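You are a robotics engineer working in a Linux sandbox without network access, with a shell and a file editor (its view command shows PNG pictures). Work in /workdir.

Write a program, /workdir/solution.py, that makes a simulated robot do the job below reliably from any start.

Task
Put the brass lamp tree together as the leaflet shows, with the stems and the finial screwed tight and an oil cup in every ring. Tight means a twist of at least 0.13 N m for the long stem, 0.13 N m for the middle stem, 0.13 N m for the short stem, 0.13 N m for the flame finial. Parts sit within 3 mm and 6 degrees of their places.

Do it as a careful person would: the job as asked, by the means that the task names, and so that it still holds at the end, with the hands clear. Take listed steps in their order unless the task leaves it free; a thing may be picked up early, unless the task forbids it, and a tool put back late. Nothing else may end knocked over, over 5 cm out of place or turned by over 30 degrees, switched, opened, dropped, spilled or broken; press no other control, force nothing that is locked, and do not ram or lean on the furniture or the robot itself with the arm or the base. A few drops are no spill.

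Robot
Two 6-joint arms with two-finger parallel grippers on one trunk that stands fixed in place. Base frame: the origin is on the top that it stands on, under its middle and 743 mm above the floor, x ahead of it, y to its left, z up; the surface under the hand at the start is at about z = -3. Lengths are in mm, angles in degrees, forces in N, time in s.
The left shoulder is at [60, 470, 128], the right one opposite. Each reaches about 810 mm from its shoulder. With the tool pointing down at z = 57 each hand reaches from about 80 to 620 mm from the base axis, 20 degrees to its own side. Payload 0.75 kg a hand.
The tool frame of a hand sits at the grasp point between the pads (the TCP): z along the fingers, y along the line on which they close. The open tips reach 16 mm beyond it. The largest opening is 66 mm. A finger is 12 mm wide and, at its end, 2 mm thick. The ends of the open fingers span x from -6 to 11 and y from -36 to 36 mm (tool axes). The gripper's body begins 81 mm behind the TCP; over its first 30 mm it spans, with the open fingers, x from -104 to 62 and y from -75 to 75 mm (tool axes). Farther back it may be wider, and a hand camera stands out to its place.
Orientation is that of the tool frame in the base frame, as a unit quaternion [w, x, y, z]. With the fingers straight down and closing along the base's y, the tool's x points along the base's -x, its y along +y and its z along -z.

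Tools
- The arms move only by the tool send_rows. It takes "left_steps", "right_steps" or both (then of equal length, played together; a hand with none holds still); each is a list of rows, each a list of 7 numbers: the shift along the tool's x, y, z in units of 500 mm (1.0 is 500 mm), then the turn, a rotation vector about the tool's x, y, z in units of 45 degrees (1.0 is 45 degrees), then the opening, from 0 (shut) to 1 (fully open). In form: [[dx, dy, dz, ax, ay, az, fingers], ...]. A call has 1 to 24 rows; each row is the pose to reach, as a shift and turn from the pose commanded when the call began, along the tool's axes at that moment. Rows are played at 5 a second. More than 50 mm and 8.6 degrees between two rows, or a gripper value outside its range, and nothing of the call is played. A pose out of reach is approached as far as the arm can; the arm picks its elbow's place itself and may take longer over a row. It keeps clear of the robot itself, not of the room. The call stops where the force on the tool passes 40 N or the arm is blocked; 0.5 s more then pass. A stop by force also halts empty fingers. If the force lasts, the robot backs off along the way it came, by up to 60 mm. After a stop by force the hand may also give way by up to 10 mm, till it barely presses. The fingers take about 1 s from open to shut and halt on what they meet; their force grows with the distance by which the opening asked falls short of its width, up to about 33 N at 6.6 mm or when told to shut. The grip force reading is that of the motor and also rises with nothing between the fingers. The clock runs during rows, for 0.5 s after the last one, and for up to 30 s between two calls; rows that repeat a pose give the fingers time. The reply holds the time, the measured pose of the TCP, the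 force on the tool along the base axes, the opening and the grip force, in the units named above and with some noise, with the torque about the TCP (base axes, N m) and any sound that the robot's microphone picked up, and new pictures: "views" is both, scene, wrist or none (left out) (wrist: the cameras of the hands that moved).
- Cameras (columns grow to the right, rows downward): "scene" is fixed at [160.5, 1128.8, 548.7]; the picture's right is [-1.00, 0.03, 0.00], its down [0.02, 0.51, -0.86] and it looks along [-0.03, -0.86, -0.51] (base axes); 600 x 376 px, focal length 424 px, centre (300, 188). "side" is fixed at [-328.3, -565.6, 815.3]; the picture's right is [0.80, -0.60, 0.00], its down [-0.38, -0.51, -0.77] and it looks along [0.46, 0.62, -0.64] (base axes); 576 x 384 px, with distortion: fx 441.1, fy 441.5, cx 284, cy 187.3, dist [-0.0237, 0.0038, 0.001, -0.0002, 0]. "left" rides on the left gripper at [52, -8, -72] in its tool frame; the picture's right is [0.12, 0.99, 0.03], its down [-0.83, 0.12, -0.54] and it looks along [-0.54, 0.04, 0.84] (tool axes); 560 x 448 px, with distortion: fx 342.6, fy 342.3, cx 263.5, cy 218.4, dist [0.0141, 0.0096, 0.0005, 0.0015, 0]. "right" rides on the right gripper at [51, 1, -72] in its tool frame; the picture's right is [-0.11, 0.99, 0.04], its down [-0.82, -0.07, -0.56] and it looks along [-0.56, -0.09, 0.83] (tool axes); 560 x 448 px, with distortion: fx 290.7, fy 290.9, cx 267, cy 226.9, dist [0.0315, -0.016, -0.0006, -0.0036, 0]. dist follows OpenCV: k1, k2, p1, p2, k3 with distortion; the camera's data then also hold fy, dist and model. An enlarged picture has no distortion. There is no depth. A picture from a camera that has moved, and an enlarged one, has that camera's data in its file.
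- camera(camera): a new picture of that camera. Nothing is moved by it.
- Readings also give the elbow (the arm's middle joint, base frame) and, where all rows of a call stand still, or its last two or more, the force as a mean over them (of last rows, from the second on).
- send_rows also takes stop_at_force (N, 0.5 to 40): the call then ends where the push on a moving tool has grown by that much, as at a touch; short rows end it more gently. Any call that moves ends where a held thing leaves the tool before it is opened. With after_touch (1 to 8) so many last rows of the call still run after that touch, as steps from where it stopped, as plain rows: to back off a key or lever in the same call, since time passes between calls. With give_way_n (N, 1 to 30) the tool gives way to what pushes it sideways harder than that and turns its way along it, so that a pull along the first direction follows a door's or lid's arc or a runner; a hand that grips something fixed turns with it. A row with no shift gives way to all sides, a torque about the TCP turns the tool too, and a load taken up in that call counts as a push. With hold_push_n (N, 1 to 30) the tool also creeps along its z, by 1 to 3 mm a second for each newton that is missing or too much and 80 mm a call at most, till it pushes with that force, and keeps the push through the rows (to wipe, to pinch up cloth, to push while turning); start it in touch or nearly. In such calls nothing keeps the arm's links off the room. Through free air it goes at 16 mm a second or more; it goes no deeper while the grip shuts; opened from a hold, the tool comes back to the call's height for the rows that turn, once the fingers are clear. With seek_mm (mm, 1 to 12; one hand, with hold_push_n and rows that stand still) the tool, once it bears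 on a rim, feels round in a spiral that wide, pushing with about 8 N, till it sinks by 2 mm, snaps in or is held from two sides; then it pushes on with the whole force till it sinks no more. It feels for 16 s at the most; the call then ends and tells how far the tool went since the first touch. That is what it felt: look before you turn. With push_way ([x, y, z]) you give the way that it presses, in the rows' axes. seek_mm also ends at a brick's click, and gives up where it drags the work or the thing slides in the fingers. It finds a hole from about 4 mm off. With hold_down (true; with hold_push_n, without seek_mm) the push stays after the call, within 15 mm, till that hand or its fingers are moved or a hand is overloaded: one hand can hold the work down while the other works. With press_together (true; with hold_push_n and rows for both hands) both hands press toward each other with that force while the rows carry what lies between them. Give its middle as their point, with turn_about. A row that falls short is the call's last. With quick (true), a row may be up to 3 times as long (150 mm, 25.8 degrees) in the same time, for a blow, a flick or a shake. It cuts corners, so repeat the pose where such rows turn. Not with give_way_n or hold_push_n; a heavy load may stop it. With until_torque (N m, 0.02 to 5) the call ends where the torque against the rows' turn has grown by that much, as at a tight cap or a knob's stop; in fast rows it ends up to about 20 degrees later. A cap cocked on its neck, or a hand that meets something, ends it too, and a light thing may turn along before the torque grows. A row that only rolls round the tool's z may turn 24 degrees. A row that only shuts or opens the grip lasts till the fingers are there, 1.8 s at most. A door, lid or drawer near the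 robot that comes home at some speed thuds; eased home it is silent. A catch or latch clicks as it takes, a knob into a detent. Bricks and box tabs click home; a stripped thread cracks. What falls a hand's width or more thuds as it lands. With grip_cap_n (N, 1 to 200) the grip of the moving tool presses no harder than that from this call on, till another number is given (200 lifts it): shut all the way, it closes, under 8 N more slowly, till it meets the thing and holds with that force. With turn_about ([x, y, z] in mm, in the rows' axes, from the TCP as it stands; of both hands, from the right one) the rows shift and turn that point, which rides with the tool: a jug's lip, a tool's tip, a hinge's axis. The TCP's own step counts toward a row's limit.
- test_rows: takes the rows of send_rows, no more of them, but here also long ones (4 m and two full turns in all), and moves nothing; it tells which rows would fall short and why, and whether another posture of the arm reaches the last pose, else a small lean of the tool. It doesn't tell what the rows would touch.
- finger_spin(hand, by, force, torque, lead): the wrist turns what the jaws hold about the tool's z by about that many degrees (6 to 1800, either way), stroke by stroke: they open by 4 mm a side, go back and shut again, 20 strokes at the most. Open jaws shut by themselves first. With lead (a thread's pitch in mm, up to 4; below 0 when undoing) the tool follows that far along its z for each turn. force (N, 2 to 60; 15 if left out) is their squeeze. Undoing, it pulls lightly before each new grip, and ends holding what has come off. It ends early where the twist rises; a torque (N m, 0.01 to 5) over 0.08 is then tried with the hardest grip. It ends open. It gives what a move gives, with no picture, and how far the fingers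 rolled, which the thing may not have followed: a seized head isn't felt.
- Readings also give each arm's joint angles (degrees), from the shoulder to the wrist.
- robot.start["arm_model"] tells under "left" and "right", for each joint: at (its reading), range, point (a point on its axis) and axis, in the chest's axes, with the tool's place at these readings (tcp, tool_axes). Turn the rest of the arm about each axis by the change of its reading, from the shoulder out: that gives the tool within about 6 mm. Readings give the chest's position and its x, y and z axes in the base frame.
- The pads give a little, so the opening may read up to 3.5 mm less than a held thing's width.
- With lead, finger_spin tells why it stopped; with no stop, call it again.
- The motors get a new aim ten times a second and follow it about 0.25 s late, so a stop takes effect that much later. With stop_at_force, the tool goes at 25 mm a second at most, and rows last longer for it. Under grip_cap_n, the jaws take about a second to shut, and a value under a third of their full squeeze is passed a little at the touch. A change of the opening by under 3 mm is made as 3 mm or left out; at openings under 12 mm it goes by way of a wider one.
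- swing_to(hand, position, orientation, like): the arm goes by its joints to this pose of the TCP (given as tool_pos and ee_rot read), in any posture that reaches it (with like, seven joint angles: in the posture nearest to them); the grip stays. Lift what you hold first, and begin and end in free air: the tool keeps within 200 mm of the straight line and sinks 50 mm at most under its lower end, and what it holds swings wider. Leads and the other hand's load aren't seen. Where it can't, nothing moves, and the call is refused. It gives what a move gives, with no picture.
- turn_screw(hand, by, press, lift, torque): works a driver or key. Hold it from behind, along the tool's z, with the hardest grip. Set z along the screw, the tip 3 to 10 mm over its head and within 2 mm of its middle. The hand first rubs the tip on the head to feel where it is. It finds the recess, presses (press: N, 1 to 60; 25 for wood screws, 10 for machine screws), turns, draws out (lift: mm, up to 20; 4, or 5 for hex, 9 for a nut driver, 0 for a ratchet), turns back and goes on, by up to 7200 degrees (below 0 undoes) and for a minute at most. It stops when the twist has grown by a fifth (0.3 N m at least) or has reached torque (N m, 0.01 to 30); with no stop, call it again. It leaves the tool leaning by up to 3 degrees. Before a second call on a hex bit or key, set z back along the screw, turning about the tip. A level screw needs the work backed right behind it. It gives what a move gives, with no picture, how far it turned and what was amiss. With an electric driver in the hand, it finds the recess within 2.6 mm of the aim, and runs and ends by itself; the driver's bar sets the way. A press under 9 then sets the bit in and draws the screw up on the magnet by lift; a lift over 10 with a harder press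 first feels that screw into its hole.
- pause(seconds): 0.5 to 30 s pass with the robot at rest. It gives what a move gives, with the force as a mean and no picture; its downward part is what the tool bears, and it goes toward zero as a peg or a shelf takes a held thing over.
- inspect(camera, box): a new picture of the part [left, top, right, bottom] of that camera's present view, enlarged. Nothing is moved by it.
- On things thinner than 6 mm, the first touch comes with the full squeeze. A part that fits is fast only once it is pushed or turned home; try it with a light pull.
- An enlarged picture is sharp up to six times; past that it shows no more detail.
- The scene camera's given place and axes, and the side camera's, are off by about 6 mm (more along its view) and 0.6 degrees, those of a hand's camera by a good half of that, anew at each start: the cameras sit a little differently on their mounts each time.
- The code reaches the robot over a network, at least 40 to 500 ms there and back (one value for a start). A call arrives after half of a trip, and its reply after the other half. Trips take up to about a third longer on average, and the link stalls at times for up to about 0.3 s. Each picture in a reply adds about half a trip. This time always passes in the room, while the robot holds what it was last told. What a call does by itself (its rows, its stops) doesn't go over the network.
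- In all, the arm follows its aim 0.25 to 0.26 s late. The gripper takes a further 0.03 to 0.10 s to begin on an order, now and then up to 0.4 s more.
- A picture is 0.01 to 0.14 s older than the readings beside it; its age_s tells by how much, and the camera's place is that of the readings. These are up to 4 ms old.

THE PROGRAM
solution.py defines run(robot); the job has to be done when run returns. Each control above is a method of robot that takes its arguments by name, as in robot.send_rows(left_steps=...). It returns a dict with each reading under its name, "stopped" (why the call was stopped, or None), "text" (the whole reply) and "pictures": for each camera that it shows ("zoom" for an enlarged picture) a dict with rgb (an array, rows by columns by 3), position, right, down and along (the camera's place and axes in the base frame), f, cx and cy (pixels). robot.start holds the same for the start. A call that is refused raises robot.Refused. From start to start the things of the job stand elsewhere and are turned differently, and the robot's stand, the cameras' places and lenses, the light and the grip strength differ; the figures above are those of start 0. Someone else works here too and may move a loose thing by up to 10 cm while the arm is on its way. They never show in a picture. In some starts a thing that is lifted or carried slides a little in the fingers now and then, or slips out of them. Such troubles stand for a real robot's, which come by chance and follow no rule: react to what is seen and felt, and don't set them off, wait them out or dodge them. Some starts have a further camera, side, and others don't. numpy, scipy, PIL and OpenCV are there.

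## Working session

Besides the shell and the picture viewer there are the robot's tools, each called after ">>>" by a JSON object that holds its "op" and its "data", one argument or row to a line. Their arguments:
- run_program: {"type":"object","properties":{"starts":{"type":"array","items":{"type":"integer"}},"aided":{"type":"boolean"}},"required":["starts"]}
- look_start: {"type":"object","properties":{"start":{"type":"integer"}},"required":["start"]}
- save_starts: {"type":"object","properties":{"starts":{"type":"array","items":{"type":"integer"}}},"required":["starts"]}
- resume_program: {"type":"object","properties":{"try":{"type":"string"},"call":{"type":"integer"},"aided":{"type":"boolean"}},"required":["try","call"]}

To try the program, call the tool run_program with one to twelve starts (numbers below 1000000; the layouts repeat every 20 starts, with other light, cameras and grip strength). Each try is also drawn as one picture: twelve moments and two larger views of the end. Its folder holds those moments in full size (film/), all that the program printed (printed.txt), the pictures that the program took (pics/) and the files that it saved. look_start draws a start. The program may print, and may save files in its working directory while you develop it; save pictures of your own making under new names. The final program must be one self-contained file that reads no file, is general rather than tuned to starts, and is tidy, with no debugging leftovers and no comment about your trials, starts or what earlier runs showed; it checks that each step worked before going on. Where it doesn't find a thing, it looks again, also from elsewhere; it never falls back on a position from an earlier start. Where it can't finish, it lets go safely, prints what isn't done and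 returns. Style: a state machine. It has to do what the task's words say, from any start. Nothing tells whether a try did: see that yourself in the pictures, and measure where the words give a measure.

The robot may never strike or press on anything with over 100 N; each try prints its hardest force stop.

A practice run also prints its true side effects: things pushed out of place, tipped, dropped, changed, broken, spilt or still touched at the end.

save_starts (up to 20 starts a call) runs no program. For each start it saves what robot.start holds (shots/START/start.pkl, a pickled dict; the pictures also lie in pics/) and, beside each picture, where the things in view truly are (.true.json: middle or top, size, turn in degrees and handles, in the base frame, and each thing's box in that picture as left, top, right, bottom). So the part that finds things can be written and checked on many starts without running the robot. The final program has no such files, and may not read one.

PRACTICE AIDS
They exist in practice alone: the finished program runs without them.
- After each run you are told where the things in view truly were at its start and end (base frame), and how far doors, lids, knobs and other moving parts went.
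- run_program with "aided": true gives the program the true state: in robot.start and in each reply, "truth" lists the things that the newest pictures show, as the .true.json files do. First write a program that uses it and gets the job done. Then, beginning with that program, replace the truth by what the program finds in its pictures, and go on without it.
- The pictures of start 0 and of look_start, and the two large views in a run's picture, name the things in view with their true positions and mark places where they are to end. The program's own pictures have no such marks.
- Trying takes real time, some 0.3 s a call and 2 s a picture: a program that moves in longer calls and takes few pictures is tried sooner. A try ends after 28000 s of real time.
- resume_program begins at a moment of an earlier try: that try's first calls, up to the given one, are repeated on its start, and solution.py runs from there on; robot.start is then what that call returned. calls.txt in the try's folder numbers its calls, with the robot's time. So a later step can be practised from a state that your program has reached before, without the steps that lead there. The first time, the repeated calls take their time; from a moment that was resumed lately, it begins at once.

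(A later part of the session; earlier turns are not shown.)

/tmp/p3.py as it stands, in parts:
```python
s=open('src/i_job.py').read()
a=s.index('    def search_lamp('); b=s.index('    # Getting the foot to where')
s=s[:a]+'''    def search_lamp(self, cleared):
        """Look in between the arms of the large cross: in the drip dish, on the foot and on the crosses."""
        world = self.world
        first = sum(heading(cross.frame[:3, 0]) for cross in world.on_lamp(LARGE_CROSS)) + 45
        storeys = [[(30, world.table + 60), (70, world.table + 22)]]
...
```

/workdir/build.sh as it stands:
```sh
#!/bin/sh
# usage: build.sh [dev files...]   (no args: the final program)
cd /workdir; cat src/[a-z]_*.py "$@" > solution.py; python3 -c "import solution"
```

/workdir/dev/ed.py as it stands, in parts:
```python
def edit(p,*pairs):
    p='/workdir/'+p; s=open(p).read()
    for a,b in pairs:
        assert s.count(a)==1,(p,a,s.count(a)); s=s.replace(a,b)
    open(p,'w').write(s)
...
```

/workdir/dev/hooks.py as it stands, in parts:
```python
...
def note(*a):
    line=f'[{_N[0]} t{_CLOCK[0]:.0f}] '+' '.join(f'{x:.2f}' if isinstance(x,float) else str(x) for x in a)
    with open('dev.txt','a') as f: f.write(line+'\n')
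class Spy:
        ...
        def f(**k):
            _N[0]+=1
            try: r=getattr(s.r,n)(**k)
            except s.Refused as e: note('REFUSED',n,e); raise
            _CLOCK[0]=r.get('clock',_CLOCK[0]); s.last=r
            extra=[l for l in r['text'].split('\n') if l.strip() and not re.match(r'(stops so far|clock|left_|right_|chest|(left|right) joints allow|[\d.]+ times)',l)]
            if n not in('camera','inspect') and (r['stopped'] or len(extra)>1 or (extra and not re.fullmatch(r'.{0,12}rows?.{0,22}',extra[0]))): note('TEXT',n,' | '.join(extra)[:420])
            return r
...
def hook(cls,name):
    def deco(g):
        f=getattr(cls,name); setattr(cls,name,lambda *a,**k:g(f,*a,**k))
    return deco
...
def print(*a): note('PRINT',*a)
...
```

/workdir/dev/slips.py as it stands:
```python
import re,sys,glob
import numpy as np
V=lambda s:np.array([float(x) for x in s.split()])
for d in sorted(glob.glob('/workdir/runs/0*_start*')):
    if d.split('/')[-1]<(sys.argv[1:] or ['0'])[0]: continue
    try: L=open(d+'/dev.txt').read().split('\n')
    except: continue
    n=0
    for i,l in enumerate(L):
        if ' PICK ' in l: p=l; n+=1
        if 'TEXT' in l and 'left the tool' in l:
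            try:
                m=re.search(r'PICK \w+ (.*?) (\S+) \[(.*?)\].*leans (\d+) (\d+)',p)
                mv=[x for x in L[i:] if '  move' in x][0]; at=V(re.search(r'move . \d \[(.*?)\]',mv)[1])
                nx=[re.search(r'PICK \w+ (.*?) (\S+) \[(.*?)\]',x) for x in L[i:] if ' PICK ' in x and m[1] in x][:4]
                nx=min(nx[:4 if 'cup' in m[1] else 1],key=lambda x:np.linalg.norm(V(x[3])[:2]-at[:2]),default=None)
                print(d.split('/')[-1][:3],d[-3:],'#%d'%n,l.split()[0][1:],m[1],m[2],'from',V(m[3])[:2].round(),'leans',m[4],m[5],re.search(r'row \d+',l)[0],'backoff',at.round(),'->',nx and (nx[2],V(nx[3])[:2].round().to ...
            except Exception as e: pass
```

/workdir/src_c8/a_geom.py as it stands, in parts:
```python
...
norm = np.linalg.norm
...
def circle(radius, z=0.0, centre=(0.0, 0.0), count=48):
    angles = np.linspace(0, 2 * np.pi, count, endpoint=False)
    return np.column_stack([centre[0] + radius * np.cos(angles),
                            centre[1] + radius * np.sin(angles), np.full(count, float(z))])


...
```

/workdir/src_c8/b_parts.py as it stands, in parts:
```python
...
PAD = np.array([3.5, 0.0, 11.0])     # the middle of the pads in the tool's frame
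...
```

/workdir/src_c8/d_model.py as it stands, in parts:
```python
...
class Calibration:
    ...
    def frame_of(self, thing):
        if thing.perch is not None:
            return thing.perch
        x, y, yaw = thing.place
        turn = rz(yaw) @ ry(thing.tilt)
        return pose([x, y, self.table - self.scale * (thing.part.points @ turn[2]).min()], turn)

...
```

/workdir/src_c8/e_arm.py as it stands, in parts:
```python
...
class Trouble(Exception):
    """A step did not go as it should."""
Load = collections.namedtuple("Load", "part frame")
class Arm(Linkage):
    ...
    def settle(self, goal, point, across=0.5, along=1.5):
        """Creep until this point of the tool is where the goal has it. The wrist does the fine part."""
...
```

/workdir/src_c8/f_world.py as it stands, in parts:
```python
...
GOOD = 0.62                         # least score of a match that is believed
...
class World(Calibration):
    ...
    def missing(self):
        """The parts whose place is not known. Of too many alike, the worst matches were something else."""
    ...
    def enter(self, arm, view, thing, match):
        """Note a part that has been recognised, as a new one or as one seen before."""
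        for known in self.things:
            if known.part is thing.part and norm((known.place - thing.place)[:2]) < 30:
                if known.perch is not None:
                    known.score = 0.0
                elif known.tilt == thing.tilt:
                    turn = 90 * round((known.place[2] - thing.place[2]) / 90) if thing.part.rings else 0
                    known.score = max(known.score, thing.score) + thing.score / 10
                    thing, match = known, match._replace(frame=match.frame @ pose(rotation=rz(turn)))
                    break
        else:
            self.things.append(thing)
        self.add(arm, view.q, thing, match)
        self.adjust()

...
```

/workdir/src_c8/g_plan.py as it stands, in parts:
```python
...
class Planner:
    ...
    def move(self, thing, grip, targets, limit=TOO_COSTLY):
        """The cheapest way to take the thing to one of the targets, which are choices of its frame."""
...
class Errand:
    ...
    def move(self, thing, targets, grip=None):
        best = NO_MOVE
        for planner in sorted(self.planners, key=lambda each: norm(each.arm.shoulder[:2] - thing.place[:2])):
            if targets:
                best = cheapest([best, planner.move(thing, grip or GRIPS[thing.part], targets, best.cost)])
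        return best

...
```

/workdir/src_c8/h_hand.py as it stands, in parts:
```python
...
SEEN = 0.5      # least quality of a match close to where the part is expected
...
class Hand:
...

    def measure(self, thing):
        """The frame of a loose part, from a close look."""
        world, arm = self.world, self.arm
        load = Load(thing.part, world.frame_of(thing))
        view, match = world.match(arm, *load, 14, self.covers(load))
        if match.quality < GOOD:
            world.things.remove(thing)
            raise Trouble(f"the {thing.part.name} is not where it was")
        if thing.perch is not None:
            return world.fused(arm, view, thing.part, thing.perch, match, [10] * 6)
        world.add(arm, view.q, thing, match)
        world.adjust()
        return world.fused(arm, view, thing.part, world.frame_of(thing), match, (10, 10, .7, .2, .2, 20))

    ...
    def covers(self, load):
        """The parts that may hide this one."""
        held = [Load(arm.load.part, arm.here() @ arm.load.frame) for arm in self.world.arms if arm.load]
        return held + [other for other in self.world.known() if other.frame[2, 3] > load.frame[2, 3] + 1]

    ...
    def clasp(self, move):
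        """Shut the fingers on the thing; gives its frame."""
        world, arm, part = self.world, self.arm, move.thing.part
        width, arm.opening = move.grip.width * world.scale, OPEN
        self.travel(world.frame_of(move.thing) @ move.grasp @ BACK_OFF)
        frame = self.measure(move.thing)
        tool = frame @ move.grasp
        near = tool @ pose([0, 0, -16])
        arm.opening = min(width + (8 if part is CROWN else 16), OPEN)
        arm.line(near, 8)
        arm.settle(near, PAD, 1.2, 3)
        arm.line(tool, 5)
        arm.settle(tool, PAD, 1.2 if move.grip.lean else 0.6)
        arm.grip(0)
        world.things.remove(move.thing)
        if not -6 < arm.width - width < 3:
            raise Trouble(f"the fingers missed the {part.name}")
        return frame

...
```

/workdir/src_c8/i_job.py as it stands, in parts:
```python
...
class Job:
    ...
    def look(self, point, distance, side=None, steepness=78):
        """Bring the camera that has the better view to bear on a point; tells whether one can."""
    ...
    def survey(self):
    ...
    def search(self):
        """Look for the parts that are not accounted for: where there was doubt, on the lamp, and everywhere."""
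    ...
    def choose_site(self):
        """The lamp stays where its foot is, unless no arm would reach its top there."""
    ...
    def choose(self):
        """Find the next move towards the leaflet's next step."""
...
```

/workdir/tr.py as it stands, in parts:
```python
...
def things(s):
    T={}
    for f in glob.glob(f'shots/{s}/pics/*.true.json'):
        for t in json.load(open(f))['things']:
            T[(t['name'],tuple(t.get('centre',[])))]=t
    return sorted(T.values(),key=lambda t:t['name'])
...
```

```bash
cd /workdir && python3 dev/slips.py 020 | grep -v "^036\|^03[345]" | cut -c1-170
```

```text
021 rt1 #6 304 long stem 0 from [79. 60.] leans 0 0 row 9 backoff [256.  73. 176.] -> None
028 101 #18 1009 small cup 0 from [ 60. 120.] leans 0 0 row 6 backoff [108. 158. 241.] -> None  thud | stopped in row 6 (left hand): the held thing left the tool; the com
029 103 #24 1302 finial 83.70 from [420. 445.] leans 40 44 row 7 backoff [390. 390.  95.] -> ('83.70', [432.0, 411.0])
029 110 #4 196 long stem 0 from [120. -59.] leans 0 0 row 8 backoff [ 324. -126.  228.] -> ('0', [324.0, -126.0])
029 110 #4 198 long stem 0 from [120. -59.] leans 0 0 row 6 backoff [ 324. -126.  228.] -> ('0', [324.0, -126.0])
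029 110 #5 242 long stem 0 from [ 324. -126.] leans 1 0 row 7 backoff [ 325. -126.  214.] -> ('0', [326.0, -126.0])
029 110 #6 447 long stem 0 from [ 326. -126.] leans 0 0 row 6 backoff [ 324. -125.  213.] -> None
029 113 #9 439 large cup 180 from [ 287. -316.] leans 40 45 row 8 backoff [ 324. -320.  109.] -> ('0', [289.0, -313.0])
029 116 #5 224 long stem 93.70 from [ 69. 195.] leans 45 49 row 17 backoff [112. 158. 130.] -> None  thud, thud
029 118 #16 653 middle stem 0 from [400. 279.] leans 0 0 row 8 backoff [400. 280. 143.] -> ('94.70', [390.0, 318.0])
030 121 #2 133 finial 85.60 from [426.  72.] leans 45 41 row 8 backoff [369.  94.  96.] -> ('115', [405.0, 105.0])
030 121 #4 189 drip dish 0 from [250. 249.] leans 0 0 row 7 backoff [251. 256. 104.] -> ('0', [249.0, 250.0])
030 127 #15 721 small cross 0 from [ 40. 159.] leans 0 0 row 16 backoff [271. 151. 297.] -> None  thud, thud
030 128 #2 136 drip dish 0 from [292. 182.] leans 0 0 row 7 backoff [293. 185. 109.] -> ('0', [290.0, 184.0])
030 128 #19 866 small cup 0 from [ 349. -189.] leans 20 20 row 6 backoff [ 298. -134.  227.] -> ('180', [327.0, -183.0])
030 129 #6 204 long stem 0 from [ 360. -520.] leans 0 0 row 6 backoff [ 373. -473.  169.] -> ('93.70', [323.0, -516.0])
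030 129 #7 218 long stem 93.70 from [ 323. -516.] leans 35 59 row 7 backoff [ 266. -559.  104.] -> ('93.70', [332.0, -516.0])
030 133 #7 405 large cup 0 from [435. 116.] leans 0 0 row 8 backoff [431. 114. 117.] -> ('0', [433.0, 118.0])
031 137 #14 775 middle stem 0 from [141. -19.] leans 0 0 row 8 backoff [238. 118. 276.] -> ('0', [237.0, 122.0])
031 137 #14 777 middle stem 0 from [141. -19.] leans 0 0 row 9 backoff [238. 118. 276.] -> ('0', [237.0, 122.0])
031 137 #15 897 middle stem 0 from [237. 122.] leans 0 0 row 6 backoff [236. 122. 257.] -> ('0', [237.0, 122.0])
031 137 #16 954 middle stem 0 from [237. 122.] leans 0 0 row 6 backoff [237. 122. 257.] -> ('0', [237.0, 122.0])
031 137 #17 1050 middle stem 0 from [237. 122.] leans 1 0 row 7 backoff [235. 122. 269.] -> None
031 139 #3 153 drip dish 0 from [560. 399.] leans 0 0 row 9 backoff [558. 404. 110.] -> ('0', [562.0, 402.0])
```

```bash
cd /workdir && cat dev/sim.py; ls dev | tr '\n' ' '
```

```text
from off import *
import time
def sim(run,verbose=False):
    w=load(run); j=Job.__new__(Job); W=S.World; S.World=lambda r:w; j.__init__(None); S.World=W
    out=[]; t=time.time(); n=0
    def site():
        foot=next(t for t in w.things if t.part is FOOT); w.site=best_site(w,foot)
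        if norm(w.site-foot.place[:2])<=1: w.things.remove(foot); w.lamp.append(Load(FOOT,w.frame_of(foot)))
    if not w.lamp: site()
    while n<45:
        st=j.choose()
        if st==j.clear_way: st=st()
        if st==j.finish: break
        m=j.move; n+=1
        if m.arm is None: out.append('NO MOVE '+w.to_go()[0].name); break
        if verbose or m.cost>(40 if m.final else 75) or m.thing.part is not w.to_go()[0]: out.append('%s%s@%d,%d:%.0f%s'%('' if m.thing.part is w.to_go()[0] else 'aside%d '%len(w.lamp),m.thing.part.name,*m.thing.place[:2],m.cost,'F' if m.final else ''))
        w.things.remove(m.thing)
        if m.final: w.lamp.append(Load(m.thing.part,m.target.copy())); j.tight.add(m.thing.part)
        else: w.things.append(thing_at(m.thing.part,m.target))
        if m.thing.part is FOOT: site()
    print(run[9:],w.site.round(),n,'moves %.0fs'%(time.time()-t),'; '.join(out),flush=True); return w
if __name__=='__main__':
    for r in sys.argv[1:]: sim(r)
```

```bash
cd /workdir && python3 - <<'E'
import sys; sys.path.insert(0,'dev')
from ed import edit
edit('src/f_world.py',
('''        """Note a part that has been recognised, as a new one or as one seen before."""
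        for known in self.things:
            if known.part is thing.part and norm((known.place - thing.place)[:2]) < 30:
''','''        """Note a part that has been recognised, as a new one or as one seen before.

        Until the arms have seen the same part, they may disagree widely about where things are."""
        apart = 110 if self.site is None and thing.part.count == 1 else 30
        for known in self.things:
            if known.part is thing.part and norm((known.place - thing.place)[:2]) < apart:
'''))
edit('src/h_hand.py',
('''    def measure(self, thing):
        """The frame of a loose part, from a close look."""
        world, arm = self.world, self.arm
        load = Load(thing.part, world.frame_of(thing))
        view, match = world.match(arm, *load, 14, self.covers(load))
        if match.quality < GOOD:
            world.things.remove(thing)
            raise Trouble(f"the {thing.part.name} is not where it was")
''','''    def sight(self, thing, least):
        """A view and a match of a loose part, which somebody may move at any time."""
        load = Load(thing.part, self.world.frame_of(thing))
        view, match = self.world.match(self.arm, *load, 14, self.covers(load))
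        if match.quality < least:
            self.world.things.remove(thing)
            raise Trouble(f"the {thing.part.name} is not where it was")
        return view, match

    def measure(self, thing):
        """The frame of a loose part, from a close look."""
        world, arm = self.world, self.arm
        view, match = self.sight(thing, GOOD)
'''),
('''        arm.settle(near, PAD, 1.2, 3)
''','''        arm.settle(near, PAD, 1.2, 3)
        self.sight(move.thing, SEEN / 2)
'''))
E
sed -n 120,140p dev/hooks.py; python3 tr.py 2>/dev/null | head -3; cat tr.py
```

```text
    def _(f,s,_n=_n):
        note('STATE',_n); r=f(s)
        if _n=='choose_site':
            w=s.world; checkpoint(w,'site'); draw_map(w,'map.png'); note('SITE',w.site,'table',float(w.table),'scale',float(w.scale*100),*[a.errors[:6] for a in w.arms])
        if _n=='inspect': note('HEADINGS',*[heading(l.frame[:3,0])%90 for l in s.world.on_lamp(*TIERS)],len(s.world.on_lamp(*CUPS)),'cups',truth(s.hand))
        if _n=='check': checkpoint(s.world,'ON %d %s'%(len(s.world.lamp),s.world.lamp[-1].part.name)); s.world.lamp[-1].part in (SMALL_CROSS,SMALL_CUP) and note('TRUTH',truth(s.hand))
        return r
def print(*a): note('PRINT',*a)
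def main(robot): Job(robot).run()
def run(robot):
    t=time.time()
    try: main(Spy(robot))
    except Exception: note('CRASH',traceback.format_exc()[-900:])
    finally: pickle.dump(_REC,open('matches.pkl','wb')); note('END real',time.time()-t,'cpu',time.process_time())
import json,glob,sys
def things(s):
    T={}
    for f in glob.glob(f'shots/{s}/pics/*.true.json'):
        for t in json.load(open(f))['things']:
            T[(t['name'],tuple(t.get('centre',[])))]=t
    return sorted(T.values(),key=lambda t:t['name'])
if __name__=='__main__':
    for s in sys.argv[1:]:
        print('---',s)
        for t in things(s): print({k:v for k,v in t.items() if k!='box'})
```

```bash
cd /workdir && cat > dev/e21.py <<'E'
@hook(Linkage,'__init__')
def _(f,s,side,start):
    f(s,side,start); g=np.random.default_rng(int(start['pictures'][side]['rgb'].sum()))
    s.errors[:6]=g.normal(size=6)*[1.4,.7,.7,3,1.4,2]; note('INJECT',side,s.errors[:6])
def main(robot):
    j=Job(robot); w=j.world; j.survey(); note('MISSING',[p.name for p in w.missing()]); j.search(); j.choose_site()
    if w.lamp:
        st=j.choose()
        while st!=j.choose and st!=j.check: st=st()
E
./build.sh dev/hooks.py dev/e21.py
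```

```text
(no output)
```

>>> {"op": "run_program", "data": {
  "starts": [157,148,132,158,121,145,135,153]
}}

```text
start 157: the program ran to its end; ended at 194 s after 127 calls; force stops 0; side effects: none; picture: runs/037_start157/film.png
truly, at the start (base frame, mm): lamp foot middle [244.0, 118.0, 26.0], turned -80.0 degrees; drip dish middle [149.0, -52.0, -1.0], turned -83.0 degrees; lamp collar middle [355.0, 59.0, -1.0], turned -4.0 degrees; large lamp cross middle [258.0, 443.0, -3.0], turned -58.0 degrees; large oil cup middle [98.0, 78.0, 4.0], turned -99.0 degrees; large oil cup middle [88.0, -162.0, 4.0], turned 155.0 degrees; large oil cup middle [207.0, -325.0, 4.0], turned -103.0 degrees; large oil cup middle [400.0, 127.0, 4.0], turned -108.0 degrees; small lamp cross middle [192.0, 286.0, -3.0], turned -47.0 degrees; small oil cup middle [399.0, 265.0, 4.0], turned -51.0 degrees; small oil cup middle [341.0, 630.0, 4.0], turned -23.0 degrees; small oil cup middle [446.0, -209.0, 4.0], turned 148.0 degrees; small oil cup middle [194.0, -239.0, 4.0], turned 52.0 degrees; crown dish middle [100.0, -320.0, -3.0], turned 154.0 degrees; long stem middle [104.0, 170.0, 7.0], turned 54.0 degrees; middle stem middle [336.0, -17.0, 6.0], turned 10.0 degrees
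truly, at the end (base frame, mm): lamp foot middle [244.0, 118.0, 26.0], turned -80.0 degrees; drip dish middle [149.0, -52.0, -1.0], turned -83.0 degrees; lamp collar middle [355.0, 59.0, -1.0], turned -4.0 degrees; large lamp cross middle [258.0, 443.0, -3.0], turned -58.0 degrees; large oil cup middle [98.0, 78.0, 4.0], turned -99.0 degrees; large oil cup middle [88.0, -162.0, 4.0], turned 155.0 degrees; large oil cup middle [207.0, -325.0, 4.0], turned -103.0 degrees; large oil cup middle [306.0, 278.0, 4.0], turned -14.0 degrees; small lamp cross middle [192.0, 286.0, -3.0], turned -47.0 degrees; small oil cup middle [399.0, 265.0, 4.0], turned -51.0 degrees; small oil cup middle [341.0, 630.0, 4.0], turned -23.0 degrees; small oil cup middle [446.0, -209.0, 4.0], turned 148.0 degrees; small oil cup middle [194.0, -239.0, 4.0], turned 52.0 degrees; crown dish middle [100.0, -320.0, -3.0], turned 154.0 degrees; long stem middle [104.0, 170.0, 7.0], turned 54.0 degrees; middle stem middle [336.0, -17.0, 6.0], turned 10.0 degrees

start 148: the program ran to its end; ended at 149 s after 106 calls; force stops 0; side effects: none; picture: runs/037_start148/film.png
truly, at the start (base frame, mm): lamp foot middle [255.0, 42.0, 34.0], turned -101.0 degrees; drip dish middle [298.0, 178.0, 5.0], turned -102.0 degrees; lamp collar middle [168.0, -323.0, 5.0], turned 112.0 degrees; large lamp cross middle [255.0, 378.0, 3.0], turned -38.0 degrees; large oil cup middle [310.0, -242.0, 11.0], turned -26.0 degrees; large oil cup middle [251.0, -463.0, 11.0], turned 44.0 degrees; large oil cup middle [411.0, 130.0, 11.0], turned -54.0 degrees; large oil cup middle [396.0, -320.0, 11.0], turned 3.0 degrees; small lamp cross middle [212.0, -134.0, 3.0], turned -48.0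 degrees; small oil cup middle [458.0, 0.0, 11.0], turned 45.0 degrees; small oil cup middle [32.0, 125.0, 11.0], turned -166.0 degrees; small oil cup middle [349.0, -195.0, 11.0], turned -140.0 degrees; small oil cup middle [358.0, -276.0, 11.0], turned -91.0 degrees; crown dish middle [299.0, -343.0, 3.0], turned 63.0 degrees; long stem middle [104.0, 120.0, 13.0], turned -142.0 degrees; middle stem middle [327.0, -47.0, 12.0], turned -100.0 degrees
truly, at the end (base frame, mm): lamp foot middle [255.0, 42.0, 34.0], turned -101.0 degrees; drip dish middle [298.0, 178.0, 5.0], turned -102.0 degrees; lamp collar middle [168.0, -323.0, 5.0], turned 112.0 degrees; large lamp cross middle [255.0, 378.0, 3.0], turned -38.0 degrees; large oil cup middle [310.0, -242.0, 11.0], turned -26.0 degrees; large oil cup middle [251.0, -463.0, 11.0], turned 44.0 degrees; large oil cup middle [411.0, 130.0, 11.0], turned -54.0 degrees; large oil cup middle [396.0, -320.0, 11.0], turned 3.0 degrees; small lamp cross middle [212.0, -134.0, 3.0], turned -48.0 degrees; small oil cup middle [458.0, 0.0, 11.0], turned 45.0 degrees; small oil cup middle [32.0, 125.0, 11.0], turned -166.0 degrees; small oil cup middle [349.0, -195.0, 11.0], turned -140.0 degrees; small oil cup middle [358.0, -276.0, 11.0], turned -91.0 degrees; crown dish middle [299.0, -343.0, 3.0], turned 63.0 degrees; long stem middle [104.0, 120.0, 13.0], turned -142.0 degrees; middle stem middle [327.0, -47.0, 12.0], turned -100.0 degrees

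start 132: the program ran to its end; ended at 242 s after 126 calls; force stops 0; side effects: none; picture: runs/037_start132/film.png
truly, at the start (base frame, mm): lamp foot middle [288.0, 124.0, 33.0], turned -99.0 degrees; drip dish middle [252.0, 321.0, 5.0], turned -93.0 degrees; lamp collar middle [381.0, -70.0, 5.0], turned -138.0 degrees; large lamp cross middle [331.0, 435.0, 3.0], turned -66.0 degrees; large oil cup middle [127.0, 163.0, 10.0], turned 98.0 degrees; large oil cup middle [335.0, 630.0, 10.0], turned 158.0 degrees; large oil cup middle [409.0, 139.0, 10.0], turned 79.0 degrees; large oil cup middle [2.0, -152.0, 10.0], turned 0.0 degrees; small lamp cross middle [229.0, -16.0, 3.0], turned -51.0 degrees; small oil cup middle [431.0, -340.0, 10.0], turned 84.0 degrees; small oil cup middle [390.0, 66.0, 10.0], turned -10.0 degrees; small oil cup middle [122.0, 65.0, 10.0], turned -25.0 degrees; small oil cup middle [57.0, -304.0, 10.0], turned 5.0 degrees; crown dish middle [127.0, -218.0, 3.0], turned 121.0 degrees; long stem middle [371.0, -146.0, 13.0], turned -47.0 degrees; middle stem middle [219.0, -327.0, 12.0], turned 33.0 degrees
truly, at the end (base frame, mm): lamp foot middle [288.0, 124.0, 33.0], turned -99.0 degrees; drip dish middle [252.0, 321.0, 5.0], turned -93.0 degrees; lamp collar middle [381.0, -70.0, 5.0], turned -138.0 degrees; large lamp cross middle [331.0, 435.0, 3.0], turned -66.0 degrees; large oil cup middle [127.0, 163.0, 10.0], turned 98.0 degrees; large oil cup middle [335.0, 630.0, 10.0], turned 158.0 degrees; large oil cup middle [418.0, 257.0, 10.0], turned 85.0 degrees; large oil cup middle [2.0, -152.0, 10.0], turned 0.0 degrees; small lamp cross middle [229.0, -16.0, 3.0], turned -51.0 degrees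; small oil cup middle [390.0, 66.0, 10.0], turned -10.0 degrees; small oil cup middle [122.0, 65.0, 10.0], turned -25.0 degrees; small oil cup middle [57.0, -304.0, 10.0], turned 5.0 degrees; crown dish middle [127.0, -218.0, 3.0], turned 121.0 degrees; long stem middle [371.0, -146.0, 13.0], turned -47.0 degrees; middle stem middle [219.0, -327.0, 12.0], turned 33.0 degrees; short stem middle [308.0, -183.0, 11.0], turned 121.0 degrees

start 158: the program ran to its end; ended at 222 s after 128 calls; force stops 0; side effects: none; picture: runs/037_start158/film.png
truly, at the start (base frame, mm): lamp foot middle [285.0, 126.0, 29.0], turned -104.0 degrees; drip dish middle [195.0, 302.0, 1.0], turned -12.0 degrees; lamp collar middle [238.0, -189.0, 1.0], turned -111.0 degrees; large lamp cross middle [448.0, 436.0, -1.0], turned -16.0 degrees; large oil cup middle [65.0, -188.0, 6.0], turned -175.0 degrees; large oil cup middle [18.0, -244.0, 6.0], turned -10.0 degrees; large oil cup middle [443.0, -158.0, 6.0], turned 35.0 degrees; large oil cup middle [444.0, 223.0, 6.0], turned 76.0 degrees; small lamp cross middle [227.0, -33.0, -1.0], turned -82.0 degrees; small oil cup middle [237.0, -235.0, 6.0], turned -90.0 degrees; small oil cup middle [254.0, 521.0, 6.0], turned -140.0 degrees; small oil cup middle [241.0, -307.0, 6.0], turned 17.0 degrees; small oil cup middle [450.0, -284.0, 6.0], turned 7.0 degrees; crown dish middle [318.0, -205.0, -1.0], turned -52.0 degrees; long stem middle [227.0, -419.0, 9.0], turned 38.0 degrees; middle stem middle [376.0, 32.0, 8.0], turned 43.0 degrees
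truly, at the end (base frame, mm): lamp foot middle [285.0, 126.0, 29.0], turned -104.0 degrees; drip dish middle [195.0, 302.0, 1.0], turned -12.0 degrees; lamp collar middle [238.0, -189.0, 1.0], turned -111.0 degrees; large lamp cross middle [448.0, 436.0, -1.0], turned -16.0 degrees; large oil cup middle [65.0, -188.0, 6.0], turned -175.0 degrees; large oil cup middle [18.0, -244.0, 6.0], turned -10.0 degrees; large oil cup middle [443.0, -158.0, 6.0], turned 35.0 degrees; large oil cup middle [444.0, 223.0, 6.0], turned 76.0 degrees; small lamp cross middle [227.0, -33.0, -1.0], turned -82.0 degrees; small oil cup middle [237.0, -235.0, 6.0], turned -90.0 degrees; small oil cup middle [254.0, 521.0, 6.0], turned -140.0 degrees; small oil cup middle [241.0, -307.0, 6.0], turned 17.0 degrees; small oil cup middle [450.0, -284.0, 6.0], turned 7.0 degrees; crown dish middle [318.0, -205.0, -1.0], turned -52.0 degrees; long stem middle [227.0, -419.0, 9.0], turned 38.0 degrees; middle stem middle [354.0, 313.0, 8.0], turned 172.0 degrees

start 121: the program ran to its end; ended at 161 s after 102 calls; force stops 0; side effects: none; picture: runs/037_start121/film.png
truly, at the start (base frame, mm): lamp foot middle [259.0, 30.0, 29.0], turned -107.0 degrees; drip dish middle [249.0, 254.0, -1.0], turned -90.0 degrees; lamp collar middle [253.0, -293.0, -1.0], turned 59.0 degrees; large lamp cross middle [256.0, 368.0, -3.0], turned -46.0 degrees; large oil cup middle [438.0, -118.0, 5.0], turned -109.0 degrees; large oil cup middle [373.0, -321.0, 5.0], turned -22.0 degrees; large oil cup middle [311.0, -437.0, 5.0], turned 39.0 degrees; large oil cup middle [396.0, 171.0, 5.0], turned 108.0 degrees; small lamp cross middle [287.0, -148.0, -3.0], turned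 -43.0 degrees; small oil cup middle [116.0, -203.0, 5.0], turned 59.0 degrees; small oil cup middle [175.0, 603.0, 5.0], turned 162.0 degrees; small oil cup middle [140.0, 89.0, 5.0], turned -102.0 degrees; small oil cup middle [240.0, -378.0, 5.0], turned 26.0 degrees; crown dish middle [451.0, -270.0, -3.0], turned -1.0 degrees; long stem middle [422.0, -5.0, 8.0], turned 75.0 degrees; middle stem middle [446.0, 148.0, 7.0], turned 85.0 degrees
truly, at the end (base frame, mm): lamp foot middle [259.0, 30.0, 29.0], turned -107.0 degrees; drip dish middle [249.0, 254.0, -1.0], turned -90.0 degrees; lamp collar middle [253.0, -293.0, -1.0], turned 59.0 degrees; large lamp cross middle [256.0, 368.0, -3.0], turned -46.0 degrees; large oil cup middle [438.0, -118.0, 5.0], turned -109.0 degrees; large oil cup middle [373.0, -321.0, 5.0], turned -22.0 degrees; large oil cup middle [311.0, -437.0, 5.0], turned 39.0 degrees; large oil cup middle [396.0, 171.0, 5.0], turned 108.0 degrees; small lamp cross middle [287.0, -148.0, -3.0], turned -43.0 degrees; small oil cup middle [116.0, -203.0, 5.0], turned 59.0 degrees; small oil cup middle [175.0, 603.0, 5.0], turned 162.0 degrees; small oil cup middle [140.0, 89.0, 5.0], turned -102.0 degrees; small oil cup middle [240.0, -378.0, 5.0], turned 26.0 degrees; crown dish middle [451.0, -270.0, -3.0], turned -1.0 degrees; long stem middle [422.0, -5.0, 8.0], turned 75.0 degrees; middle stem middle [446.0, 148.0, 7.0], turned 85.0 degrees

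start 145: the program ran to its end; ended at 208 s after 138 calls; force stops 0; side effects: none; picture: runs/037_start145/film.png
truly, at the start (base frame, mm): lamp foot middle [272.0, 103.0, 37.0], turned -103.0 degrees; drip dish middle [252.0, 267.0, 6.0], turned -171.0 degrees; lamp collar middle [365.0, 54.0, 6.0], turned -11.0 degrees; large lamp cross middle [296.0, 447.0, 4.0], turned -12.0 degrees; large oil cup middle [310.0, -243.0, 12.0], turned -4.0 degrees; large oil cup middle [391.0, 652.0, 12.0], turned 80.0 degrees; large oil cup middle [106.0, -307.0, 12.0], turned -3.0 degrees; large oil cup middle [414.0, 214.0, 12.0], turned -10.0 degrees; small lamp cross middle [163.0, -77.0, 4.0], turned -96.0 degrees; small oil cup middle [304.0, -46.0, 12.0], turned 73.0 degrees; small oil cup middle [372.0, -201.0, 12.0], turned 103.0 degrees; small oil cup middle [-36.0, -79.0, 12.0], turned -48.0 degrees; small oil cup middle [105.0, -181.0, 12.0], turned -34.0 degrees; crown dish middle [167.0, -361.0, 4.0], turned -177.0 degrees; long stem middle [387.0, -114.0, 15.0], turned -25.0 degrees; middle stem middle [79.0, 68.0, 13.0], turned -116.0 degrees
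truly, at the end (base frame, mm): lamp foot middle [272.0, 103.0, 37.0], turned -103.0 degrees; drip dish middle [272.0, 103.0, 42.0], turned -142.0 degrees; lamp collar middle [365.0, 54.0, 6.0], turned -11.0 degrees; large lamp cross middle [296.0, 447.0, 4.0], turned -12.0 degrees; large oil cup middle [310.0, -243.0, 12.0], turned -4.0 degrees; large oil cup middle [391.0, 652.0, 12.0], turned 80.0 degrees; large oil cup middle [106.0, -307.0, 12.0], turned -3.0 degrees; large oil cup middle [414.0, 214.0, 12.0], turned -10.0 degrees; small lamp cross middle [163.0, -77.0, 4.0], turned -96.0 degrees; small oil cup middle [304.0, -46.0, 12.0], turned 73.0 degrees; small oil cup middle [372.0, -201.0, 12.0], turned 103.0 degrees; small oil cup middle [-36.0, -79.0, 12.0], turned -48.0 degrees; small oil cup middle [105.0, -181.0, 12.0], turned -34.0 degrees; crown dish middle [167.0, -361.0, 4.0], turned -177.0 degrees; long stem middle [387.0, -114.0, 15.0], turned -25.0 degrees; middle stem middle [79.0, 68.0, 13.0], turned -116.0 degrees

start 135: the program ran to its end; ended at 251 s after 130 calls; force stops 0; side effects: none; picture: runs/037_start135/film.png
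truly, at the start (base frame, mm): lamp foot middle [263.0, 192.0, 30.0], turned -95.0 degrees; drip dish middle [205.0, 352.0, 0.0], turned -76.0 degrees; lamp collar middle [27.0, -211.0, 0.0], turned 171.0 degrees; large lamp cross middle [375.0, 537.0, -2.0], turned 179.0 degrees; large oil cup middle [406.0, -188.0, 6.0], turned -72.0 degrees; large oil cup middle [461.0, -95.0, 6.0], turned 160.0 degrees; large oil cup middle [266.0, -120.0, 6.0], turned -112.0 degrees; large oil cup middle [143.0, -296.0, 6.0], turned 30.0 degrees; small lamp cross middle [237.0, 10.0, -2.0], turned -57.0 degrees; small oil cup middle [253.0, 707.0, 6.0], turned 36.0 degrees; small oil cup middle [397.0, 265.0, 6.0], turned -80.0 degrees; small oil cup middle [186.0, 577.0, 6.0], turned 0.0 degrees; small oil cup middle [427.0, 349.0, 6.0], turned 112.0 degrees; crown dish middle [310.0, -212.0, -2.0], turned -5.0 degrees; long stem middle [134.0, -113.0, 9.0], turned 28.0 degrees; middle stem middle [418.0, 172.0, 8.0], turned 11.0 degrees
truly, at the end (base frame, mm): lamp foot middle [263.0, 192.0, 30.0], turned -95.0 degrees; drip dish middle [205.0, 352.0, 0.0], turned -76.0 degrees; lamp collar middle [27.0, -211.0, 0.0], turned 171.0 degrees; large lamp cross middle [375.0, 537.0, -2.0], turned 179.0 degrees; large oil cup middle [406.0, -188.0, 6.0], turned -72.0 degrees; large oil cup middle [461.0, -95.0, 6.0], turned 160.0 degrees; large oil cup middle [266.0, -120.0, 6.0], turned -112.0 degrees; large oil cup middle [143.0, -296.0, 6.0], turned 30.0 degrees; small lamp cross middle [237.0, 10.0, -2.0], turned -57.0 degrees; small oil cup middle [253.0, 707.0, 6.0], turned 36.0 degrees; small oil cup middle [397.0, 265.0, 6.0], turned -80.0 degrees; small oil cup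 middle [186.0, 577.0, 6.0], turned 0.0 degrees; small oil cup middle [427.0, 349.0, 6.0], turned 112.0 degrees; crown dish middle [310.0, -212.0, -2.0], turned -5.0 degrees; long stem middle [134.0, -113.0, 9.0], turned 28.0 degrees; middle stem middle [87.0, 103.0, 8.0], turned 75.0 degrees

start 153: the program ran to its end; ended at 180 s after 136 calls; force stops 0; side effects: none; picture: runs/037_start153/film.png
truly, at the start (base frame, mm): lamp foot middle [268.0, 128.0, 33.0], turned -122.0 degrees; drip dish middle [284.0, 309.0, 2.0], turned -104.0 degrees; lamp collar middle [159.0, -128.0, 2.0], turned 37.0 degrees; large lamp cross middle [270.0, 488.0, 0.0], turned 173.0 degrees; large oil cup middle [511.0, 373.0, 8.0], turned 12.0 degrees; large oil cup middle [433.0, 603.0, 8.0], turned -161.0 degrees; large oil cup middle [291.0, -312.0, 8.0], turned -87.0 degrees; large oil cup middle [436.0, 116.0, 8.0], turned 86.0 degrees; small lamp cross middle [209.0, 3.0, 0.0], turned -55.0 degrees; small oil cup middle [15.0, -115.0, 8.0], turned -112.0 degrees; small oil cup middle [351.0, -133.0, 8.0], turned -20.0 degrees; small oil cup middle [100.0, 226.0, 8.0], turned -113.0 degrees; small oil cup middle [488.0, 177.0, 8.0], turned 130.0 degrees; crown dish middle [56.0, -263.0, 0.0], turned -154.0 degrees; long stem middle [370.0, -263.0, 11.0], turned 77.0 degrees; middle stem middle [290.0, -240.0, 10.0], turned -142.0 degrees
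truly, at the end (base frame, mm): lamp foot middle [268.0, 128.0, 33.0], turned -122.0 degrees; drip dish middle [284.0, 309.0, 2.0], turned -104.0 degrees; lamp collar middle [159.0, -128.0, 2.0], turned 37.0 degrees; large lamp cross middle [270.0, 488.0, 0.0], turned 173.0 degrees; large oil cup middle [511.0, 373.0, 8.0], turned 12.0 degrees; large oil cup middle [433.0, 603.0, 8.0], turned -161.0 degrees; large oil cup middle [291.0, -312.0, 8.0], turned -87.0 degrees; large oil cup middle [436.0, 116.0, 8.0], turned 86.0 degrees; small lamp cross middle [444.0, 280.0, 0.0], turned -45.0 degrees; small oil cup middle [15.0, -115.0, 8.0], turned -112.0 degrees; small oil cup middle [351.0, -133.0, 8.0], turned -20.0 degrees; small oil cup middle [100.0, 226.0, 8.0], turned -113.0 degrees; small oil cup middle [488.0, 177.0, 8.0], turned 130.0 degrees; crown dish middle [56.0, -263.0, 0.0], turned -154.0 degrees; long stem middle [370.0, -263.0, 11.0], turned 77.0 degrees; middle stem middle [290.0, -240.0, 10.0], turned -142.0 degrees
```

```bash
cd /workdir && for d in runs/037_*; do echo "== $d"; grep -E "INJECT|MISSING|SITE|PRINT|CRASH|PICK" $d/dev.txt | sed 's/  */ /g' | cut -c1-170; grep -A8 PICK $d/dev.txt | grep match | head -3 | sed 's/  */ /g'| cut -c1-120; done
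```

```text
== runs/037_start121
[0 t0] INJECT left [-0.6 -1.3 1.7 1. -0.5 0.1]
[0 t0] INJECT right [-0.2 0.7 -0.3 6.3 1.5 -3. ]
[94 t138] MISSING []
[102 t161] SITE [231.9 54.7] table -6.97 scale 95.71 [ 1.9 -1. 0.6 -6.7 -0.9 -0.9] [-1.4 -0.4 0.6 1.8 1.2 -3. ]
== runs/037_start132
[0 t0] INJECT left [-0.2 0.1 0.6 -4.8 2.1 1.3]
[0 t0] INJECT right [ 0.9 0.3 1.3 0.7 -0.1 -0. ]
[101 t183] MISSING []
[109 t207] SITE [289.4 126.8] table -2.29 scale 92.82 [-1.6 0.3 -0.3 4.7 -0.3 0.3] [-1.3 -0. 0.2 3.1 0.3 2.4]
[109 t207] PICK left large cup 0 [411.6 141.9 -7. ] cost 26.46 leans 0 0 to [420. 260. -2.3] 
[111 t212] match left large cup 0.96 at [411.6 141.9 -2.3] off [-0.8 0.3 0.4 -0. 0.3 0. ]
[114 t218] match left large cup 0.96 at [411. 141.9 -1.8] off [-0.1 0.1 0.4 0.2 -0.1 0. ]
[118 t226] match left large cup 0.96 at [410.5 142.1 42.1] off [ 0.1 -0.3 1.1 0. -0.1 -0. ]
== runs/037_start135
[0 t0] INJECT left [ 2.8 1.3 -0.8 0.3 0.7 1. ]
[0 t0] INJECT right [-2.3 1.8 -1.2 -0.6 2.9 -0.3]
[100 t172] MISSING []
[108 t197] SITE [265.3 194.3] table -6.05 scale 97.31 [ 1. -0.1 -0. -0.9 0.4 0.4] [ 0.4 0.2 -0.2 0.3 -2.3 -0.4]
[108 t197] PICK left middle stem 94.70 [384.1 167.9 11.7] cost 54.65 leans 0 0 to [120. 80. 11.5] 
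[111 t210] match left middle stem 0.70 at [384.1 167.9 11.5] off [ 0.2 0.7 0.1 -0. 0.2 0. ]
[114 t215] match left middle stem 0.75 at [384.1 168.3 11.6] off [ 0.1 0.3 -0.1 -0.1 0.3 -0.1]
== runs/037_start145
[0 t0] INJECT left [ 1.8 0.9 -0.3 -2.5 0.8 0.2]
[0 t0] INJECT right [ 1. -0.2 1.1 1.3 -0.3 -0.1]
[104 t138] MISSING []
[112 t161] SITE [268.3 108.2] table -0.08 scale 99.43 [ 0.6 -0.4 0.5 0.9 1.8 1.2] [-1.9 -0.9 0.1 7.5 0.3 -3.5]
[114 t164] PICK left drip dish 0 [246.1 271.8 -26.8] cost 3.42 leans 0 0 to [268.3 108.2 35. ] FINAL
[116 t167] match left drip dish 0.97 at [246.1 271.8 -0.1] off [-0.1 -0.6 -1. -0.1 0.4 0. ]
[118 t170] match left drip dish 0.92 at [246.2 271.5 -0.7] off [-0.2 -0.2 -0.9 -0.2 0.3 0. ]
[122 t176] match left drip dish 0.87 at [244.9 272.8 42. ] off [-0.4 -0.2 -0.7 -0.1 0.1 0. ]
== runs/037_start148
[0 t0] INJECT left [ 0.1 0.5 -0.3 -4. -0.4 -4.1]
[0 t0] INJECT right [-0.9 0.2 -0.7 -3.8 -1.4 6. ]
[98 t128] MISSING []
[106 t149] SITE [225.2 59. ] table -0.54 scale 94.66 [ 3.1 -1.1 0.8 -4.9 2.6 -2.8] [-0. -0.5 -0.2 2.9 -0.3 1.5]
== runs/037_start153
[0 t0] INJECT left [ 3.1 -1. 0.1 -0.6 -1.5 -2.2]
[0 t0] INJECT right [-2.2 -0.7 -0.7 -5.8 -0.9 1.3]
[103 t123] MISSING []
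[111 t144] SITE [266.5 127.9] table -5.07 scale 98.91 [ 0.1 0.2 -0.1 0.2 1.3 1.9] [ 0.3 0.2 -0. -0.8 0.4 -3.8]
[111 t144] PICK left small cross 0 [207.4 3.2 35.1] cost 28.40 leans 0 0 to [440. 280. -5.1] 
[113 t148] match left small cross 0.91 at [207.4 3.2 -5.1] off [ 0.8 -0. 0.2 -0.3 -0.1 0.2]
[119 t156] match left small cross 0.87 at [207.2 3.1 -5.1] off [-0.3 0.2 -0.2 -0.1 -0.2 0.1]
== runs/037_start157
[0 t0] INJECT left [ 0.4 -0.3 -0.6 0.7 -1.8 -3.3]
[0 t0] INJECT right [ 0.4 -0.8 0.1 1.3 0.4 -3.8]
[99 t132] MISSING []
[107 t153] SITE [239.2 118.5] table -8.16 scale 88.13 [ 1.1 -0.2 0.4 -1.2 2. 3. ] [ 2.7 0.5 -0.6 -5.9 0.1 1.4]
[107 t153] PICK left large cup 0 [395.3 128.6 -34. ] cost 32.86 leans 0 0 to [300. 280. -8.2] 
[110 t167] match left large cup 0.94 at [395.3 128.6 -8.2] off [-0.5 0.3 0.8 0.2 0.1 -0. ]
[115 t174] match left large cup 0.93 at [394.6 128.6 -7.8] off [ 0.2 0. 0.5 0.1 0.1 -0. ]
== runs/037_start158
[0 t0] INJECT left [ 0.4 0.3 -0.5 -2.8 -0.6 -2.4]
[0 t0] INJECT right [-0.6 -0. -0.7 -1.9 -0.7 -2.1]
[102 t162] MISSING []
[110 t185] SITE [282.1 126.8] table -5.04 scale 90.13 [-1.7 0.1 -0. 4.1 -0.1 -1.1] [-1.6 -0.4 -0.1 3.2 2.1 -2.6]
[110 t185] PICK left middle stem 94.70 [347.1 9.1 42.2] cost 49.16 leans 0 0 to [360. 280. 11.2] 
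[112 t192] match left middle stem 0.89 at [347.1 9.1 11.2] off [-0. -0.1 0.1 -0.2 0.3 -0. ]
[115 t197] match left middle stem 0.88 at [347.1 9.1 11.2] off [-0. -0.1 0.2 -0.2 0.2 0. ]
```

```bash
cd /workdir && python3 - <<'E'
from tr import things
import numpy as np, cv2
im=np.full((480,900,3),255,np.uint8)
col={'foot':(0,0,0),'drip':(0,150,0),'large lamp':(200,0,0),'small lamp':(200,200,0),'stem':(0,0,255)}
F=[]
for s in range(20):
    for t in things(s):
        if 'centre' not in t: continue
        x,y,z=t['centre']; c=next((v for k,v in col.items() if k in t['name']),(150,150,150))
        cv2.circle(im,(int(450-y/2),int(400-x/2)),4 if c!=(150,150,150) else 2,c,-1)
        if 'foot' in t['name']: F.append((s,int(x),int(y)))
for y in (470,-470): cv2.circle(im,(int(450-y/2),370),58,(0,0,0),1)
cv2.circle(im,(450,400),23,(0,0,0),1)
cv2.imwrite('/tmp/a.png',im); print(F)
E
```

```text
[(0, 239, 145), (1, 259, 30), (2, 270, -15), (3, 299, -88), (4, 274, 2), (5, 272, 103), (6, 291, -49), (7, 271, 127), (8, 255, 42), (9, 309, -175), (10, 319, -121), (11, 282, 144), (12, 288, 124), (13, 268, 128), (14, 285, 136), (15, 263, 192), (16, 258, 126), (17, 244, 118), (18, 285, 126), (19, 277, 21)]
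```

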